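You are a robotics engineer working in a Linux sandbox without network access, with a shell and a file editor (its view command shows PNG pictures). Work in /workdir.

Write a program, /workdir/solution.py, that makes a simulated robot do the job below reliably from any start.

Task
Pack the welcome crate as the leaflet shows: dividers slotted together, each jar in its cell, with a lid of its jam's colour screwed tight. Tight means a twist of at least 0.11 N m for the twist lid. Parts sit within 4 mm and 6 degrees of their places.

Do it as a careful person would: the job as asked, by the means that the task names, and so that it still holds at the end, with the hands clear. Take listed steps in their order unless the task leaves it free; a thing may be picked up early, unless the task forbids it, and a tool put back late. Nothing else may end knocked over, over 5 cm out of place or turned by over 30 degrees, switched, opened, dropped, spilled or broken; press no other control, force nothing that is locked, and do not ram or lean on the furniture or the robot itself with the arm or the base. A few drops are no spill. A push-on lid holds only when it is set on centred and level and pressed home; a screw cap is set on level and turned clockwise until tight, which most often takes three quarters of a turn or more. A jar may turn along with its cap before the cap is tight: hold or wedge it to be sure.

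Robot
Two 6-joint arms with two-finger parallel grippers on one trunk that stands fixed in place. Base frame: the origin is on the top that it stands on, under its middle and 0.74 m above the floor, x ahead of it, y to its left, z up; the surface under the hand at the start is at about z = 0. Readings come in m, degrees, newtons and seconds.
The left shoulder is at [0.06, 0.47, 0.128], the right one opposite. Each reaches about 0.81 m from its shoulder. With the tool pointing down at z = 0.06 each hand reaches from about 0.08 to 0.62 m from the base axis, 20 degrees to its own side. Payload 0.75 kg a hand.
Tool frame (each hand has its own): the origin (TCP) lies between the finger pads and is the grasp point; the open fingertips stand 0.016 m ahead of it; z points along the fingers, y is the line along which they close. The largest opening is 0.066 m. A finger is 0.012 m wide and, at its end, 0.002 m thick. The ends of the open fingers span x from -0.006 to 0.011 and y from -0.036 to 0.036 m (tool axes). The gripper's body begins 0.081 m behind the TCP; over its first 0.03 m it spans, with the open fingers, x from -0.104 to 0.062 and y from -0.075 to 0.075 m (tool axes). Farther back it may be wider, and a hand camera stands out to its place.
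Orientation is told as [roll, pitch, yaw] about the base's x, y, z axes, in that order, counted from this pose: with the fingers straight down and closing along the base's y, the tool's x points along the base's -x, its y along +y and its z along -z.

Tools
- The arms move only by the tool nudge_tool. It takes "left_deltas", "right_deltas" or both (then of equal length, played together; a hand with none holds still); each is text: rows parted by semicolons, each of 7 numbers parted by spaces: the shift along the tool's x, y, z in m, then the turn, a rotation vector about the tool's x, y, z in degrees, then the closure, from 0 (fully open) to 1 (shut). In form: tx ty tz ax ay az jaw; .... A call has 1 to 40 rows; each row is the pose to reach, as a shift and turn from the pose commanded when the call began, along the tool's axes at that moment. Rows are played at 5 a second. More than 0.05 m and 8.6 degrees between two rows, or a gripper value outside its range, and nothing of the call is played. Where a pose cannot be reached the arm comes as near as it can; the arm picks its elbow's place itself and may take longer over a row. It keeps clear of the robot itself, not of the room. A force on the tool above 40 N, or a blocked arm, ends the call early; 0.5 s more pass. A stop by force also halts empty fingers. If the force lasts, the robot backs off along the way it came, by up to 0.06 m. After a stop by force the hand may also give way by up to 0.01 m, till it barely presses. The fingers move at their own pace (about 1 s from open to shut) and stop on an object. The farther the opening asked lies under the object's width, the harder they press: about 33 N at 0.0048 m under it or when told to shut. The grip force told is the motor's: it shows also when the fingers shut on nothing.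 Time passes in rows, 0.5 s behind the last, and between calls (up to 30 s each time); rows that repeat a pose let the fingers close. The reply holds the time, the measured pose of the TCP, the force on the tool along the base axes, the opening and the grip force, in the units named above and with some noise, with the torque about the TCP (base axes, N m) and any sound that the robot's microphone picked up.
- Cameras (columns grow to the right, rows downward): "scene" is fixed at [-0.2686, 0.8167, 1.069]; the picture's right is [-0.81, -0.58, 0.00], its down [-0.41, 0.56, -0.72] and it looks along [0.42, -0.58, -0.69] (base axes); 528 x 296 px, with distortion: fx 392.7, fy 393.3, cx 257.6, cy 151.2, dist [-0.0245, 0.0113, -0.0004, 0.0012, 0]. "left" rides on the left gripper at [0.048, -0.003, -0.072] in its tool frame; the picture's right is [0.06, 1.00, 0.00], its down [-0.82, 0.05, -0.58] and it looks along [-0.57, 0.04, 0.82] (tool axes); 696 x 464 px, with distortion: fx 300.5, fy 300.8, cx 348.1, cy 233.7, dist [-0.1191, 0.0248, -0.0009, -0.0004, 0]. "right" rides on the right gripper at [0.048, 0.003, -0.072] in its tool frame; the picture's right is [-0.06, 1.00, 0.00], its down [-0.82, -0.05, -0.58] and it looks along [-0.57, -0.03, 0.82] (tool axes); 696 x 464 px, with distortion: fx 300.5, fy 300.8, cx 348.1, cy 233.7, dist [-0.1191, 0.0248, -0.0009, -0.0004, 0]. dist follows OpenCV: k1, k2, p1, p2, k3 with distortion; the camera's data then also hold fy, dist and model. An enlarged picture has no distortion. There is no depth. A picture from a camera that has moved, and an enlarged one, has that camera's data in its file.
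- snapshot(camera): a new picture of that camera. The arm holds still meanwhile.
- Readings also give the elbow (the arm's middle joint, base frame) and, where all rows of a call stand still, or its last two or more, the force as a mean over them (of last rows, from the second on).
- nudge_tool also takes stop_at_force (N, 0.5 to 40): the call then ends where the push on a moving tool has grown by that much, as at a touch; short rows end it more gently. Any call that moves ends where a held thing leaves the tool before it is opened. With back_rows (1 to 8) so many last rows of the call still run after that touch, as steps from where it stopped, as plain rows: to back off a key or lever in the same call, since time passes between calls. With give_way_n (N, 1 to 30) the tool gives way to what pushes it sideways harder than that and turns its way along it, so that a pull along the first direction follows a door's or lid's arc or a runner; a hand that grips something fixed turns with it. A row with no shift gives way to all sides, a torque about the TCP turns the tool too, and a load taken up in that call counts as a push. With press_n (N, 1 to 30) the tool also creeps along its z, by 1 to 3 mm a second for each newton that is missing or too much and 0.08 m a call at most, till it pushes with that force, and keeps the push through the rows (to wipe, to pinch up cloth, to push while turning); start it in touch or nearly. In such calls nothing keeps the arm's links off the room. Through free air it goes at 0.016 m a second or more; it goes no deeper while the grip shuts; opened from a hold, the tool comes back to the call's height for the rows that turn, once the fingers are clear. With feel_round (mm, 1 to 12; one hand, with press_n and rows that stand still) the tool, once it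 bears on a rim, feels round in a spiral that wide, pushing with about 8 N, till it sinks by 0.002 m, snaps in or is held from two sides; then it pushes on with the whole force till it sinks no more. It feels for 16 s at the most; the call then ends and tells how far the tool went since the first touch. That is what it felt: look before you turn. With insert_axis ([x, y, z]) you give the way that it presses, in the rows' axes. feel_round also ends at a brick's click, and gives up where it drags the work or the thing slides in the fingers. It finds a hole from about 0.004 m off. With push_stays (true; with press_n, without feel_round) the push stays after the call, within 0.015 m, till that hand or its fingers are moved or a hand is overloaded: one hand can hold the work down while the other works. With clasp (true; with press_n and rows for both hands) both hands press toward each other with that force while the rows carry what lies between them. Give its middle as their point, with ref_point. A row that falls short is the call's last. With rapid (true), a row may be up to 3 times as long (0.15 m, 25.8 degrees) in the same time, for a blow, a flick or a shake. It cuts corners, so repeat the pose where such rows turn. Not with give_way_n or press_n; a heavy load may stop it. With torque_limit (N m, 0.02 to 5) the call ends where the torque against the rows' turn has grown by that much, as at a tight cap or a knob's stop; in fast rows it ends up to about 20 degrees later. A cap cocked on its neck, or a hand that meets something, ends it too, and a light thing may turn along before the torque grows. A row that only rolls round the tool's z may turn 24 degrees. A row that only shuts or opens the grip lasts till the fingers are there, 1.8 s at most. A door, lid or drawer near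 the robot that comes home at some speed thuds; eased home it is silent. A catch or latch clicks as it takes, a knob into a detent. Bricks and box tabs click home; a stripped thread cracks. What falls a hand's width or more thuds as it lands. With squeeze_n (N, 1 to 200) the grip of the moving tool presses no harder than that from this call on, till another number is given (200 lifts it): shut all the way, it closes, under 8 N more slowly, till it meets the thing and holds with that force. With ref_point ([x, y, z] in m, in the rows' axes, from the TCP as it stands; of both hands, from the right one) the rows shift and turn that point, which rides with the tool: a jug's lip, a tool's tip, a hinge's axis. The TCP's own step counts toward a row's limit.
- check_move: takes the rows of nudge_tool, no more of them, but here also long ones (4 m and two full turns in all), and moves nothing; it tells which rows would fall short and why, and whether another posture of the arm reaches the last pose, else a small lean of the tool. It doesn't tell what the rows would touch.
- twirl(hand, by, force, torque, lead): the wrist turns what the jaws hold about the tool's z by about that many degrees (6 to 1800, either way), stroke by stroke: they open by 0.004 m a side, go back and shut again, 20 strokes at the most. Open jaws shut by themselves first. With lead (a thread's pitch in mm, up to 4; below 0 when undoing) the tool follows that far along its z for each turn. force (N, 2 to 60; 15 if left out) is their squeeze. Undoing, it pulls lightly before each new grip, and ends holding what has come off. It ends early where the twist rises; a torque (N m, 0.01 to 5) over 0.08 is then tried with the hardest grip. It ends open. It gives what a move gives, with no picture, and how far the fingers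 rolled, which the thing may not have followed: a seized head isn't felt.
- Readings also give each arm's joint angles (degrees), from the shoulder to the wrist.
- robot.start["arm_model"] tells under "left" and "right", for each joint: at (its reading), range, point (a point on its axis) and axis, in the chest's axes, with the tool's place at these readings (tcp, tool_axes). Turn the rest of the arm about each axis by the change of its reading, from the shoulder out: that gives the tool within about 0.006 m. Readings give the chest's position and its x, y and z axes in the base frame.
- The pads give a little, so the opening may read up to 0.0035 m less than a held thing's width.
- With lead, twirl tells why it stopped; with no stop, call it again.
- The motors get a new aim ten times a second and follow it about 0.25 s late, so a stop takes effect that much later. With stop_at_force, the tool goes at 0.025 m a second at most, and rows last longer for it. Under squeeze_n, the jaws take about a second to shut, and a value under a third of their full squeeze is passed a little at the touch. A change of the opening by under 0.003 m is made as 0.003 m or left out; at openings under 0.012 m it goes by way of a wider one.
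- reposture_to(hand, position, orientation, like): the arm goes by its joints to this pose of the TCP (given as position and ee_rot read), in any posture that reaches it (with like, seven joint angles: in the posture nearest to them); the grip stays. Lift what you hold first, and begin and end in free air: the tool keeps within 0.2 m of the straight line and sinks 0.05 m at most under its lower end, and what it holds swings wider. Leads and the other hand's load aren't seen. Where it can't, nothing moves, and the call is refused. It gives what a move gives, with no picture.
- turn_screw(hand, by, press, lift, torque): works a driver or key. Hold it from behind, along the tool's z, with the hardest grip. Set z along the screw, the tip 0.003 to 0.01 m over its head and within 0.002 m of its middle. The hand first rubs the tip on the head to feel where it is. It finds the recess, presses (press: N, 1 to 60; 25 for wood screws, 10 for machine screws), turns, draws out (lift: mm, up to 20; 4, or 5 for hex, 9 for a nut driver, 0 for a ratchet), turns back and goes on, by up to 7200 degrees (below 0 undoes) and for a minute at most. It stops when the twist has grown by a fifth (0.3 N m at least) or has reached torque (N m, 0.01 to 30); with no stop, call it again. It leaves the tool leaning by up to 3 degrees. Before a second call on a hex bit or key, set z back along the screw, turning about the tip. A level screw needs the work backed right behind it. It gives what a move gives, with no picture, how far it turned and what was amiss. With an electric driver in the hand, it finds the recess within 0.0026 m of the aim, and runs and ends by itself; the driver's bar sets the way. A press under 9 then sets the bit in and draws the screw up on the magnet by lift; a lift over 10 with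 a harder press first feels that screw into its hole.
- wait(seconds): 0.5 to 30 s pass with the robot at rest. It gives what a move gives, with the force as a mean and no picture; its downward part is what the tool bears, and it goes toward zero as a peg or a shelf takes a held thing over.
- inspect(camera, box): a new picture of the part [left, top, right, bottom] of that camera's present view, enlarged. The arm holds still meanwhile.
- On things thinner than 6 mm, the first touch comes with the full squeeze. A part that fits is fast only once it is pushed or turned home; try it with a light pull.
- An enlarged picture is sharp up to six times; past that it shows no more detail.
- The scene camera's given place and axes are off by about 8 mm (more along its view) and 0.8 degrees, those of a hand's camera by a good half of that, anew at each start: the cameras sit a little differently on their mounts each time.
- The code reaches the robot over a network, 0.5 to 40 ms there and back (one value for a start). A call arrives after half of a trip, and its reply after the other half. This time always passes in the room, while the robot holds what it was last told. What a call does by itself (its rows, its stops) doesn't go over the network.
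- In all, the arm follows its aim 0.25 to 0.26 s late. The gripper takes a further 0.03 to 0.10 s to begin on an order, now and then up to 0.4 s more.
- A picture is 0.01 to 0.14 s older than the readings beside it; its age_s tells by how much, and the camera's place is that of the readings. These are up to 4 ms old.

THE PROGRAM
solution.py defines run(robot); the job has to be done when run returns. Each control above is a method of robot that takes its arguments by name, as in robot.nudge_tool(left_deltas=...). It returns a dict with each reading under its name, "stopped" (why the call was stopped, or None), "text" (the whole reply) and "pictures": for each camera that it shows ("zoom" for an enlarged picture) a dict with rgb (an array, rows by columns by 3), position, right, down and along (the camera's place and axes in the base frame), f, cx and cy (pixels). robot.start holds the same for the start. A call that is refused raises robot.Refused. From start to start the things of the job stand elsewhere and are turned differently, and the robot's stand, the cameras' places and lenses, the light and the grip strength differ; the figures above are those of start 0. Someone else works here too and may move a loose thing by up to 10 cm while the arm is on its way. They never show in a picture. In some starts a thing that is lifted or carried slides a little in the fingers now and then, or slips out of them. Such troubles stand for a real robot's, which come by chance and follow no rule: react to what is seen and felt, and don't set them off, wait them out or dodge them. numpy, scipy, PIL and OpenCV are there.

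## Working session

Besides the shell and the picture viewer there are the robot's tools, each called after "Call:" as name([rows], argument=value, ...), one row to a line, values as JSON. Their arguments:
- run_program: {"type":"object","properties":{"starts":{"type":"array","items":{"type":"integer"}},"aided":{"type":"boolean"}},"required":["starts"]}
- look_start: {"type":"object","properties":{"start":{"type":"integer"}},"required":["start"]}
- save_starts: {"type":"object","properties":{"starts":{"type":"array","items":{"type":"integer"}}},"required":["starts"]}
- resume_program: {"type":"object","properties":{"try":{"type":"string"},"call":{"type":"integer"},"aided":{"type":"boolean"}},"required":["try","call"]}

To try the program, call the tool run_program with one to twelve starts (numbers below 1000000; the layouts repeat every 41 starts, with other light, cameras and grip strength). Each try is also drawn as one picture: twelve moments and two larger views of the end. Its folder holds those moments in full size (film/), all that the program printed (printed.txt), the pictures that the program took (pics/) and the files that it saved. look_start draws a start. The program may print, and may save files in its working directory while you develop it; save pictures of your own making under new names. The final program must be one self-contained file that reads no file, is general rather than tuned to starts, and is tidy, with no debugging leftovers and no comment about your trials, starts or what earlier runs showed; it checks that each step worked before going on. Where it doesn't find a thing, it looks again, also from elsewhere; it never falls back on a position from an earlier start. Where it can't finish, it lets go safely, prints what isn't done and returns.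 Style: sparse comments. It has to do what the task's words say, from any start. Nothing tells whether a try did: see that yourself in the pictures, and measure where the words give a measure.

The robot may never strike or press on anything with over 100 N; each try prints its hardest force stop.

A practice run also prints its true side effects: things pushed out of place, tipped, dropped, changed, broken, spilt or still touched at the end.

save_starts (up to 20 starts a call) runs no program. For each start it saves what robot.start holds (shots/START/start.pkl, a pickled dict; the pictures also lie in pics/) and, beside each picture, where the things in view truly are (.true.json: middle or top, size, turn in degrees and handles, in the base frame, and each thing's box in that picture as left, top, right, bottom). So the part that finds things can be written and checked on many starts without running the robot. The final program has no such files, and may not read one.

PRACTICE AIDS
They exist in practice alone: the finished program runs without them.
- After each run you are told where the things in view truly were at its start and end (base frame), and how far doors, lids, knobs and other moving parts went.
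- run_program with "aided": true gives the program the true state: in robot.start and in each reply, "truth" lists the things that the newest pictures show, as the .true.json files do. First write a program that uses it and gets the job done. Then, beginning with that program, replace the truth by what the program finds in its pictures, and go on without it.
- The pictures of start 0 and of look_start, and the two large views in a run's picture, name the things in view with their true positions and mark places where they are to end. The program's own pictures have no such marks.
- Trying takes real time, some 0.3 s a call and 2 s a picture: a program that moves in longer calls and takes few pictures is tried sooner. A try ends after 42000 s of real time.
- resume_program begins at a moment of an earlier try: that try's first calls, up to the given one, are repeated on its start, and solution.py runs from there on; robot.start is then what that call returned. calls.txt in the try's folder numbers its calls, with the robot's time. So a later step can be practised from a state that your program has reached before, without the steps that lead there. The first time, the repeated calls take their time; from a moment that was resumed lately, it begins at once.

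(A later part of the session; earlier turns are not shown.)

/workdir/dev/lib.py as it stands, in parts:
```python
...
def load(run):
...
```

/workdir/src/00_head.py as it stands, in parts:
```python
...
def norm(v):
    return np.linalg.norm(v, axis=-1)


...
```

```bash
cd /workdir; grep -E "=====|top |tighten|CUT|settled" runs/066_start238/notes.txt | cut -c1-175 | sed 's/(the readings.*//' | head -70
```

```text
[57] ===== (-0.062, 0.031) TRUE lid [ 0.  0. 30.] t0 jar y159 rel 275
[63]   settled 1.4 [-0.76 -0.28 -0.59] elbow 58
[65] top [0.29 0.81 0.44] Fz 33.2 w 37.0
[66]   tighten 268 twist 0.084 0.18 [0.49 1.1  0.53] Fz 26.4 12 TRUE lid [ 0.  0. 30.] t0 jar y159 rel 276
[67]   tighten 276 twist 0.098 0.18 [0.69 1.2  0.54] Fz 26.1 12 TRUE lid [ 0.  0. 30.] t0 jar y158 rel 276
[68]   tighten 284 twist 0.091 0.16 [1.   1.41 0.64] Fz 24.2 12 TRUE lid [ 0.  0. 30.] t0 jar y156 rel 275
[69]   tighten 292 twist 0.080 0.14 [1.28 0.4  0.61] Fz 25.7 14 TRUE lid [ 0.  0. 30.] t0 jar y155 rel 276
[70]   tighten 300 twist 0.119 0.22 [1.69 0.6  0.6 ] Fz 23.9 14 TRUE lid [ 0.  0. 30.] t0 jar y154 rel 276
[71]   tighten 308 twist 0.082 0.18 [2.19 0.51 0.69] Fz 28.9 16 TRUE lid [ 0. -1. 30.] t0 jar y153 rel 276
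[72]   tighten 316 twist 0.129 0.18 [2.49 0.41 0.7 ] Fz 27.9 16 TRUE lid [ 0.  0. 30.] t0 jar y152 rel 276
[73]   tighten 324 twist 0.127 0.19 [2.99 0.5  0.47] Fz 33.3 16 TRUE lid [ 0.  0. 30.] t0 jar y151 rel 276
[74] CUT ['stopped in row 2 (right hand): the force on the tool passed its limit at 40 N 
[81]   settled 1.0 [-0.26  0.02 -0.18] elbow 58
[83] CUT ['stopped in row 2 (right hand): the force on the tool passed its limit at 40 N 
[83] top [ 0.18 -0.29  0.73] Fz 5.1 w 36.7
[92]   settled 1.4 [-0.15 -0.76 -0.78] elbow 59
[94] top [1.08 0.51 0.63] Fz 18.3 w 36.7
[95]   tighten 332 twist 0.041 0.13 [0.47 1.79 0.61] Fz 22.1 10 TRUE lid [ 0.  0. 30.] t0 jar y150 rel 276
[96]   tighten 340 twist 0.094 0.19 [0.58 1.99 0.62] Fz 26.8 12 TRUE lid [ 0.  0. 30.] t0 jar y149 rel 276
[97]   tighten 348 twist 0.087 0.16 [0.68 2.19 0.62] Fz 22.9 12 TRUE lid [ 0.  0. 30.] t0 jar y149 rel 276
[98] CUT ['stopped in row 3 (right hand): the force on the tool passed its limit at 40 N 
[105]   settled 1.0 [-0.26  0.33 -0.26] elbow 58
[107] top [ 2.68 -0.57  0.7 ] Fz 20.2 w 37.2
[108]   tighten 356 twist 0.047 0.09 [2.28 1.01 0.61] Fz 23.6 11 TRUE lid [ 0.  0. 30.] t0 jar y147 rel 275
[109] CUT ['stopped in row 3 (right hand): the force on the tool passed its limit at 40 N 
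[117]   settled 1.2 [ 0.15 -0.47  0.43] elbow 58
[119] top [0.78 0.62 0.65] Fz 19.2 w 37.0
[120]   tighten 364 twist 0.088 0.17 [0.79 1.51 0.65] Fz 20.6 10 TRUE lid [ 0.  0. 30.] t0 jar y146 rel 275
[121]   tighten 372 twist 0.140 0.24 [0.89 1.6  0.54] Fz 31.0 12 TRUE lid [ 0.  0. 30.] t0 jar y145 rel 275
[122]   tighten 380 twist 0.121 0.22 [1.19 1.7  0.64] Fz 22.7 12 TRUE lid [ 0.  0. 30.] t0 jar y144 rel 275
[123]   tighten 388 twist 0.081 0.18 [1.59 1.41 0.53] Fz 28.0 14 TRUE lid [ 0.  0. 30.] t0 jar y144 rel 276
[124]   tighten 396 twist 0.101 0.16 [1.99 1.5  0.51] Fz 31.4 14 TRUE lid [ 0. -1. 30.] t0 jar y143 rel 276
[125]   tighten 404 twist 0.145 0.19 [2.49 1.31 0.72] Fz 30.5 14 TRUE lid [ 0.  0. 30.] t0 jar y142 rel 276
[135] ===== (-0.062, -0.031) TRUE lid [ 0.  0. 30.] t0 jar y71 rel 232
[138]   settled 1.0 [-0.29 -0.39 -0.47] elbow 81
[140] top [ 0.05 -0.41  0.54] Fz 22.8 w 36.7
[141]   tighten 268 twist 0.044 0.12 [ 0.05 -0.11  0.54] Fz 23.1 12 TRUE lid [ 0.  0. 30.] t0 jar y70 rel 232
[142]   tighten 276 twist 0.043 0.11 [0.15 0.18 0.54] Fz 23.9 12 TRUE lid [ 0.  0. 30.] t0 jar y69 rel 232
[143]   tighten 284 twist 0.053 0.13 [0.56 0.98 0.44] Fz 28.9 12 TRUE lid [ 0.  0. 30.] t0 jar y68 rel 232
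[144]   tighten 292 twist 0.095 0.15 [0.66 0.88 0.54] Fz 22.2 12 TRUE lid [ 0. -1. 30.] t0 jar y67 rel 232
[145]   tighten 300 twist 0.109 0.17 [0.86 0.69 0.54] Fz 22.2 12 TRUE lid [ 0. -1. 30.] t0 jar y67 rel 233
[146]   tighten 308 twist 0.076 0.13 [1.16 0.08 0.52] Fz 21.4 12 TRUE lid [ 0. -1. 30.] t0 jar y66 rel 232
[147]   tighten 316 twist 0.127 0.18 [1.67 0.29 0.52] Fz 26.4 14 TRUE lid [ 0. -1. 30.] t0 jar y65 rel 232
[148]   tighten 324 twist 0.119 0.21 [1.76 0.39 0.32] Fz 25.7 14 TRUE lid [ 0.  0. 30.] t0 jar y65 rel 232
[149]   tighten 332 twist 0.144 0.22 [2.07 0.1  0.33] Fz 24.9 14 TRUE lid [ 0.  0. 30.] t0 jar y64 rel 232
[150]   tighten 340 twist 0.133 0.22 [ 3.07 -0.09  0.22] Fz 31.7 16 TRUE lid [ 0.  0. 30.] t0 jar y63 rel 232
[151]   tighten 348 twist 0.152 0.19 [ 3.69 -0.58  0.52] Fz 30.4 16 TRUE lid [ 0.  0. 30.] t0 jar y63 rel 233
[152]   tighten 356 twist 0.162 0.23 [ 4.18 -0.67  0.21] Fz 30.3 16 TRUE lid [ 0.  0. 30.] t0 jar y62 rel 232
[159] ===== (0.0, 0.031) TRUE lid [ 0.  0. 30.] t0 jar y20 rel 175
[164]   settled 1.2 [ 0.16 -0.5  -1.44] elbow 51
[166] top [ 0.37 -1.01  0.77] Fz 32.6 w 37.0
[167]   tighten 268 twist 0.109 0.18 [ 0.17 -0.32  0.89] Fz 26.3 12 TRUE lid [ 0.  0. 30.] t0 jar y19 rel 175
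[168]   tighten 276 twist 0.099 0.21 [ 0.37 -0.12  0.88] Fz 21.9 12 TRUE lid [ 0.  0. 30.] t0 jar y18 rel 175
[169]   tighten 284 twist 0.096 0.18 [ 0.47 -0.02  0.88] Fz 20.5 12 TRUE lid [ 0.  0. 30.] t0 jar y18 rel 175
[170]   tighten 292 twist 0.097 0.21 [ 0.67 -0.02  0.86] Fz 30.9 14 TRUE lid [ 0. -1. 30.] t0 jar y17 rel 175
[171]   tighten 300 twist 0.157 0.24 [ 0.77 -0.42  0.86] Fz 27.1 14 TRUE lid [ 0.  0. 30.] t0 jar y16 rel 175
[172] CUT ['stopped in row 3 (right hand): the force on the tool passed its limit at 40 N 
[180]   settled 1.2 [ 0.17 -0.61  0.7 ] elbow 51
[182] top [ 0.37 -1.11  0.98] Fz 28.0 w 36.7
[183]   tighten 308 twist 0.076 0.13 [ 0.17 -0.42  0.99] Fz 18.9 11 TRUE lid [ 0.  0. 30.] t0 jar y14 rel 175
[184]   tighten 316 twist 0.090 0.18 [0.47 0.28 1.  ] Fz 22.3 13 TRUE lid [ 0.  0. 30.] t0 jar y13 rel 175
[185]   tighten 324 twist 0.103 0.14 [0.68 0.49 1.01] Fz 26.7 15 TRUE lid [ 0.  0. 30.] t0 jar y12 rel 175
[186]   tighten 332 twist 0.107 0.17 [0.77 0.48 1.  ] Fz 25.5 15 TRUE lid [ 0.  0. 30.] t0 jar y11 rel 175
[187]   tighten 340 twist 0.135 0.21 [0.97 0.38 0.99] Fz 24.4 15 TRUE lid [ 0.  0. 30.] t0 jar y10 rel 175
[188]   tighten 348 twist 0.138 0.19 [1.48 0.39 0.88] Fz 26.7 15 TRUE lid [ 0. -1. 30.] t0 jar y9 rel 175
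[189]   tighten 356 twist 0.085 0.19 [1.98 0.38 0.87] Fz 32.1 15 TRUE lid [ 0.  0. 30.] t0 jar y8 rel 175
[190]   tighten 364 twist 0.116 0.19 [2.18 0.28 1.06] Fz 31.7 15 TRUE lid [ 0.  0. 30.] t0 jar y7 rel 175
[200] ===== (0.0, -0.031) TRUE lid [ 0.  0. 30.] t0 jar y114 rel 236
[204]   settled 1.2 [ 0.35 -0.14  0.54] elbow 75
[206] top [ 0.89 -0.86  0.81] Fz 22.8 w 37.0
```

```bash
cd /workdir/dev; cat > z12.py <<'EOF'
import glob,pickle,re,os,numpy as np
for f in sorted(glob.glob('/workdir/runs/*/log.pkl')):
    try: log=pickle.load(open(f,'rb'))
    except Exception: continue
    for i,(n,a,r) in enumerate(log):
        if 'held thing left' in str(r.get('text','')):
            h='left' if 'left_deltas' in a else 'right'
            j=i-1; P=[]
            while j>0:
                q=log[j][2]
                if h+'_position' in q:
                    if q[h+'_grip_force']<3: break
                    P.append((q[h+'_position'],q['clock'],q[h+'_grip_width']))
                j-=1
            if not P: continue
            p0,t0,w=P[-1]; p=np.array(r[h+'_position'])
            print(f.split('/')[3],'w%.0f'%(P[0][2]*1e3),'dz %.0f dxy %.0f dt %.0f'%((p[2]-p0[2])*1e3,np.linalg.norm((p-p0)[:2])*1e3,r['clock']-t0),end=' | ')
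EOF
python z12.py; echo; cat ../runs/0{45,52,53,54,55,57,61,65}_*/printed.txt | grep slipped | sed 's/.* \(jar\|lid\|divider\):.*/\1/' | sort | uniq -c
```

```text
      3 divider
     19 jar
      1 lidTraceback (most recent call last):
  File "/workdir/dev/z12.py", line 5, in <module>
    for i,(n,a,r) in enumerate(log):
          ^^^^^^^
ValueError: too many values to unpack (expected 3)
```

```bash
cd /workdir/dev; sed -i 's/    for i,(n,a,r) in enumerate(log):/    if not isinstance(log,list) or any(len(x)!=3 for x in log) or isinstance(log[0],dict): continue\n    for i,(n,a,r) in enumerate(log):/' z12.py; python z12.py
```

```text
011_start0 w5 dz 62 dxy 1 dt 5 | 012_start0 w23 dz 21 dxy 2 dt 2 | 021_start16 w41 dz 103 dxy 1 dt 6 | 021_start32 w42 dz 105 dxy 8 dt 5 | 022_start0 w44 dz 76 dxy 292 dt 442 | 022_start3 w42 dz 105 dxy 55 dt 6 | 022_start9 w5 dz 52 dxy 1 dt 3 | 026_start22 w41 dz 30 dxy 1 dt 3 | 026_start25 w41 dz 29 dxy 1 dt 3 | 026_start25 w47 dz 120 dxy 47 dt 163 | 032_start27 w41 dz 89 dxy 1 dt 4 | 034_start51 w41 dz 28 dxy 0 dt 3 | 034_start51 w42 dz 102 dxy 3 dt 4 | 039_start46 w42 dz 101 dxy 76 dt 5 | 039_start555 w5 dz 109 dxy 363 dt 180 | 041_start28 w5 dz 21 dxy 0 dt 2 | 042_start28 w5 dz 107 dxy 367 dt 31 | 050_start142 w5 dz 51 dxy 0 dt 3 | 050_start142 w42 dz 26 dxy 0 dt 3 | 050_start150 w41 dz 93 dxy 0 dt 4 | 056_start46 w46 dz -118 dxy 330 dt 22 | 062_start554 w41 dz 27 dxy 1 dt 3 | 063_start219 w44 dz 62 dxy 0 dt 3 | 063_start230 w41 dz 104 dxy 132 dt 6 | 063_start46 w41 dz 103 dxy 13 dt 4 | 063_start46 w51 dz 33 dxy 2 dt 3 | 063_start46 w42 dz 105 dxy 168 dt 7 | 064_start160 w5 dz 50 dxy 1 dt 3 | 064_start160 w41 dz 28 dxy 0 dt 3 | 064_start219 w5 dz 49 dxy 1 dt 3 | 064_start226 w42 dz 104 dxy 33 dt 5 | 064_start228 w41 dz 106 dxy 178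 dt 6 | 
```

```bash
cd /workdir; cp bak/065/solution.py solution.py; python -m py_compile solution.py && echo compiled; cmp solution.py runs/065_start235/solution.py && echo same; wc -l solution.py; ls; ls src; ls runs | tail -20
```

```text
compiled
same
2582 solution.py
__pycache__
bak
dev
pics
runs
shots
solution.py
src
start0
view
00_head.py
10_arm.py
20_view.py
30_shapes.py
40_finding.py
50_world.py
55_room.py
60_worker.py
65_plan.py
70_handling.py
80_packer.py
063_start554
064_start160
064_start192
064_start219
064_start224
064_start226
064_start228
065_start235
065_start236
065_start237
065_start238
065_start239
065_start240
065_start241
065_start242
065_start243
065_start244
065_start245
065_start246
066_start238
```

```bash
cd /workdir; grep -n "open(\|pickle\|truth\|imwrite\|\.save(" solution.py
```

```text
(no output)
```

```bash
cd /workdir; ls runs/065_start235 runs/045_start136; ls runs | sed 's/_.*//' | uniq -c | tr '\n' ';'; echo; for r in 045 052 053 054 055 057 061 065; do n=0; ok=0; for d in runs/${r}_*; do n=$((n+1)); t=$(tail -1 $d/printed.txt); if echo "$t" | grep -qi "not done"; then echo "   $d: $t" | cut -c1-200; else ok=$((ok+1)); fi; done; echo "run $r: $ok / $n"; done; for d in runs/065_*; do echo "$d: $(tail -1 $d/printed.txt | cut -c1-140)"; done
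```

```text
runs/045_start136:
calls.txt
film
film.png
pics
printed.txt
solution.py

runs/065_start235:
calls.txt
film
film.png
pics
printed.txt
solution.py
      1 002;      1 004;      1 005;      1 006;      2 007;      2 008;      1 009;      8 010;      2 011;      2 012;      2 013;      1 014;      1 015;      1 016;      1 017;      1 018;      1 019;      2 020;     12 021;     12 022;      1 023;      1 024;      1 025;     12 026;      1 027;      1 028;      1 029;      1 030;      1 031;     12 032;      1 033;     12 034;      1 038;     12 039;      6 040;      6 041;      2 042;      4 043;     12 044;     12 045;      2 046;      1 047;      1 048;      1 049;     12 050;      1 051;     12 052;     12 053;      9 054;      8 055;      4 056;     12 057;      1 058;      1 059;      1 060;     12 061;      6 062;      6 063;      6 064;     12 065;      1 066;
   runs/045_start136: Not done: tightening the lid, checking the last part, damson lid, gooseberry lid, gooseberry lid, marmalade lid, marmalade lid, centring the jars
run 045: 11 / 12
run 052: 12 / 12
run 053: 12 / 12
run 054: 9 / 9
   runs/055_start193: Not done: gooseberry lid, gooseberry lid, marmalade lid, marmalade lid, centring the jars
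run 055: 7 / 8
   runs/057_start221: Not done: gooseberry jar, gooseberry jar, marmalade jar, marmalade jar, damson lid, damson lid, gooseberry lid, gooseberry lid, marmalade lid, marmalade lid, centring the jars
run 057: 11 / 12
   runs/061_start228: Not done: damson jar, gooseberry jar, gooseberry jar, marmalade jar, marmalade jar, damson lid, damson lid, gooseberry lid, gooseberry lid, marmalade lid, marmalade lid, centring
   runs/061_start230: Not done: damson jar, gooseberry jar, gooseberry jar, marmalade jar, marmalade jar, damson lid, damson lid, gooseberry lid, gooseberry lid, marmalade lid, marmalade lid, centring
run 061: 10 / 12
   runs/065_start237: Not done: long divider, short divider, short divider, damson jar, damson jar, gooseberry jar, gooseberry jar, marmalade jar, marmalade jar, damson lid, damson lid, gooseberry lid
run 065: 11 / 12
runs/065_start235: The crate is packed.
runs/065_start236: The crate is packed.
runs/065_start237: Not done: long divider, short divider, short divider, damson jar, damson jar, gooseberry jar, gooseberry jar, marmalade jar, marmalade jar, 
runs/065_start238: The crate is packed.
runs/065_start239: The crate is packed.
runs/065_start240: The crate is packed.
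runs/065_start241: The crate is packed.
runs/065_start242: The crate is packed.
runs/065_start243: The crate is packed.
runs/065_start244: The crate is packed.
runs/065_start245: The crate is packed.
runs/065_start246: The crate is packed.
```

```bash
cd /workdir; python dev/lint.py 2>&1 | tail; echo ---; grep -n "#" solution.py | cut -c1-170; echo ---; grep -n "print(" solution.py | cut -c1-170; echo ---; grep -niE "\b(trial|debug|todo|earlier run|start [0-9]+)\b" solution.py; echo ---; head -30 solution.py; tail -60 solution.py
```

```text
unused top run 2576
unused local confirmed view 631
unused local confirmed T 631
unused local outline eye 752
longest [(114, 1719), (114, 1794), (115, 1623), (115, 1659), (115, 1782), (115, 2370), (116, 2434), (117, 914), (117, 2404), (118, 1617), (119, 1784), (120, 995)]
---
19:# ---------------------------------------------------------------- geometry
112:# ---------------------------------------------------------------- arms
125:# Calibration of an arm: joint offsets, sag of shoulder and elbow, shift of the base,
126:# the camera's shift and turn on the hand, and the tilt of the base.
420:# ---------------------------------------------------------------- pictures
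422:# Cross sections of a finger: z, x from, x to, and y from, y to beyond the half opening.
428:# Hue from, hue to, least saturation, least brightness, and a typical colour.
438:# Mixes of red, green and blue that tell a thing from a ground other than the table.
552:# ---------------------------------------------------------------- shapes
795:# ---------------------------------------------------------------- finding things
1012:# ---------------------------------------------------------------- the table's things
1138:# ---------------------------------------------------------------- free space
1264:# ---------------------------------------------------------------- moving and looking
1267:# Postures of the right arm, mirrored for the left: heading, reach, roll, lean, height.
1513:# ---------------------------------------------------------------- choosing grasps and places
1828:# ---------------------------------------------------------------- taking and setting down
2376:# ---------------------------------------------------------------- the job
---
1386:                print(f"The {arm.name} camera shows its fingers badly.")
2546:            print(f"{name}: {trouble}")
2582:    print("Not done: " + ", ".join(undone) if undone else "The crate is packed.")
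---
---
"""Pack the welcome crate: dividers, jars by colour, then lids screwed tight.

The hand cameras calibrate the arms on the things they see, and every grasp and
insertion is aimed from a fresh picture and checked afterwards.
"""
from contextlib import suppress
from copy import copy
from itertools import permutations, product

import cv2
import numpy as np
from scipy.spatial.transform import Rotation

MM = 1e-3
DEG = np.pi / 180
EY, EZ = np.eye(3)[1:]


# ---------------------------------------------------------------- geometry

def turn(vector):
    return cv2.Rodrigues(np.asarray(vector, float))[0]


def turn_vector(R):
    axis = np.array([R[2, 1] - R[1, 2], R[0, 2] - R[2, 0], R[1, 0] - R[0, 1]]) / 2
    sine, cosine = norm(axis), (np.trace(R) - 1) / 2
    if cosine < -0.9:
        return Rotation.from_matrix(R).as_rotvec()
    return axis * (np.arctan2(sine, cosine) / sine if sine > 1e-12 else 1)
                    goals[0, side * np.sign(skew) * PITCH / 2] = np.array([side * 1.2 * MM, 0])
            self.centred = not goals
            if self.centred:
                return
            for cell, goal in goals.items():
                self.slide_jar(cell, offsets[cell], goal)
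        raise Trouble("a jar or divider does not stay in its place")

    def steps(self):
        """What is left to do, in the leaflet's order."""
        steps = [("tightening the lid", self.tighten_lid)] * bool(self.loose_lid)
        steps += [("checking the last part", self.check)] * bool(self.unchecked)
        steps += [("long divider" if length == LONG else "short divider", self.pack_divider, place)
                  for length, place in DIVIDER_PLACES[len(self.contents.dividers):]]
        steps += [(f"{jam} jar", self.pack_jar, jam) for jam in JAMS for _ in self.open_cells("jar", jam)]
        steps += [(f"{jam} lid", self.pack_lid, jam) for jam in JAMS for _ in self.open_cells("lid", jam)]
        return steps + [("centring the jars", self.centre_jars)] * (not self.centred)

    def attempt(self, name, step, *arguments):
        try:
            step(*arguments)
            return True
        except (Trouble, ValueError, LookupError, cv2.error) as trouble:
            print(f"{name}: {trouble}")
            self.staged_at = None
            if self.hold and not self.hold.arm.held_width:
                self.room.forget(self.hold.arm.hand[:3, 3], 0.2, 30)
                self.hold = None
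            return False

    def advance(self, name, step, *arguments):
        self.take_stock(name)
        if not self.unchecked:
            self.stage_crate()
        step(*arguments)

    def pack(self):
        failures, left = 0, len(self.steps())
        while self.steps() and failures < ATTEMPTS:
            name, *step = self.steps()[0]
            failures += not self.attempt(name, self.advance, name, *step)
            if len(self.steps()) < left:
                failures, left, self.tried = 0, len(self.steps()), []

    def finish(self):
        """Put down what is still held, and take the hands away."""
        for _ in range(5):
            if self.hold:
                self.attempt("putting down", self.set_aside, self.arms)
        for arm in self.arms:
            self.attempt("parking", self.park, arm)


def run(robot):
    packer = Packer(robot)
    if any(packer.attempt("looking round", packer.survey) for _ in range(2)):
        packer.pack()
    packer.finish()
    undone = [name for name, *_ in packer.steps()]
    print("Not done: " + ", ".join(undone) if undone else "The crate is packed.")
```

```bash
cd /workdir; sed -n 631,660p solution.py; echo ...; sed -n 752,792p solution.py; mkdir -p /tmp/alone && cp solution.py /tmp/alone/ && cd /tmp/alone && python -c "import solution; print(callable(solution.run))"; cd /workdir; cat runs/065_start237/printed.txt | cut -c1-160 | uniq -c; for d in runs/065_*; do cmp -s solution.py $d/solution.py || echo "differs $d"; done
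```

```text
    def confirmed(self, view, T):
        return True


class Lid(Shape):
    kind, ground, level, size, grain, period = "lid", "table", 8 * MM, 45 * MM, 1 * MM, 0
    inward, outward, least, agreement = (2, 5, 10, 16), (3, 5, 7), 0.7, 0.6
    low, high = np.array([[-20, -20, 0], [20, 20, 12]]) * MM

    def __init__(self, colour):
        self.colour = self.edge = colour
        self.edges = joined(ring(r * MM, z * MM) for r, z in ((24.55, 0.3), (24.3, 11.2), (23.4, 12)))

    def outline(self, eye):
        return silhouette(*self.edges, self.edges[0], eye)


class PackedLid(Lid):
    def __init__(self, colour):
        super().__init__(colour)
        self.edge = self.look


class Jar(Shape):
    """An open jar, known by the patch of jam inside its bright rim."""
    kind, ground, level, size, grain, period = "jar", "glass", 62 * MM, 35 * MM, 1 * MM, 0
    inward, outward, least, edge = (1.5, 4, 8), (1, 2), 0.4, "rim"
    low, high = np.array([[-22, -22, 0], [22, 22, 66]]) * MM

    def __init__(self, colour):
...
    def outline(self, eye):
        points, along = segment(self.high * [-0.85, 0, 1], self.high * [0.85, 0, 1], 2 * MM)
        return joined((points + side * 2.8 * MM, along, np.tile(side, (len(points), 1))) for side in (EY, -EY))


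class Rack(Shape):
    """The stand with the dividers that are still in it; the long one is at +y."""
    kind, ground, level, size, grain, period = "rack", "not brown", 40 * MM, 150 * MM, 2 * MM, 2 * np.pi
    inward, outward, least, colour, edge = (2, 4), (4, 7), 0.5, "brown", "brown"
    low, high = np.array([[-60, -45, 0], [60, 45, 46]]) * MM

    def __init__(self, holds):
        self.holds = holds

    def boxes(self):
        return [(np.array([-length / 2, slot * RACK_PITCH - THICK / 2, RACK_TOP]),
                 np.array([length / 2, slot * RACK_PITCH + THICK / 2, RACK_FLOOR + DIVIDER_HEIGHT]))
                for slot, length in self.holds.items()]

    def outline(self, eye):
        points, along, out = joined(silhouette(*box_edges(*box, 3 * MM), corners(*box), eye)
                                    for box in self.boxes())
        keep = points[:, 2] > RACK_TOP + 2 * MM
        for box in self.boxes():
            keep &= np.isinf(through_box(eye, points + out * 2 * MM, *box))
        return points[keep], along[keep], out[keep]


class Fingers(Shape):
    """The ends of the open fingers, in the tool frame."""
    kind, edge, period = "fingers", "dark", 2 * np.pi

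    def outline(self, eye):
        parts = []
        for finger in finger_sections(OPEN):
            tip, above = finger[:2]
            for a, b in ((tip[0], tip[2]), (tip[3], above[3]), (tip[0], above[0])):
                points, along = segment(a, b, 1 * MM)
                normal = unit(np.cross(along, points - eye))
                parts.append((points, along, normal * np.sign(normal @ (a - finger[:2].mean((0, 1))))[:, None]))
        return joined(parts)
True
      1 long divider: it slipped out of the fingers
      9 long divider: a divider has been dropped
      1 Not done: long divider, short divider, short divider, damson jar, damson jar, gooseberry jar, gooseberry jar, marmalade jar, marmalade jar, damson lid, damson l
```

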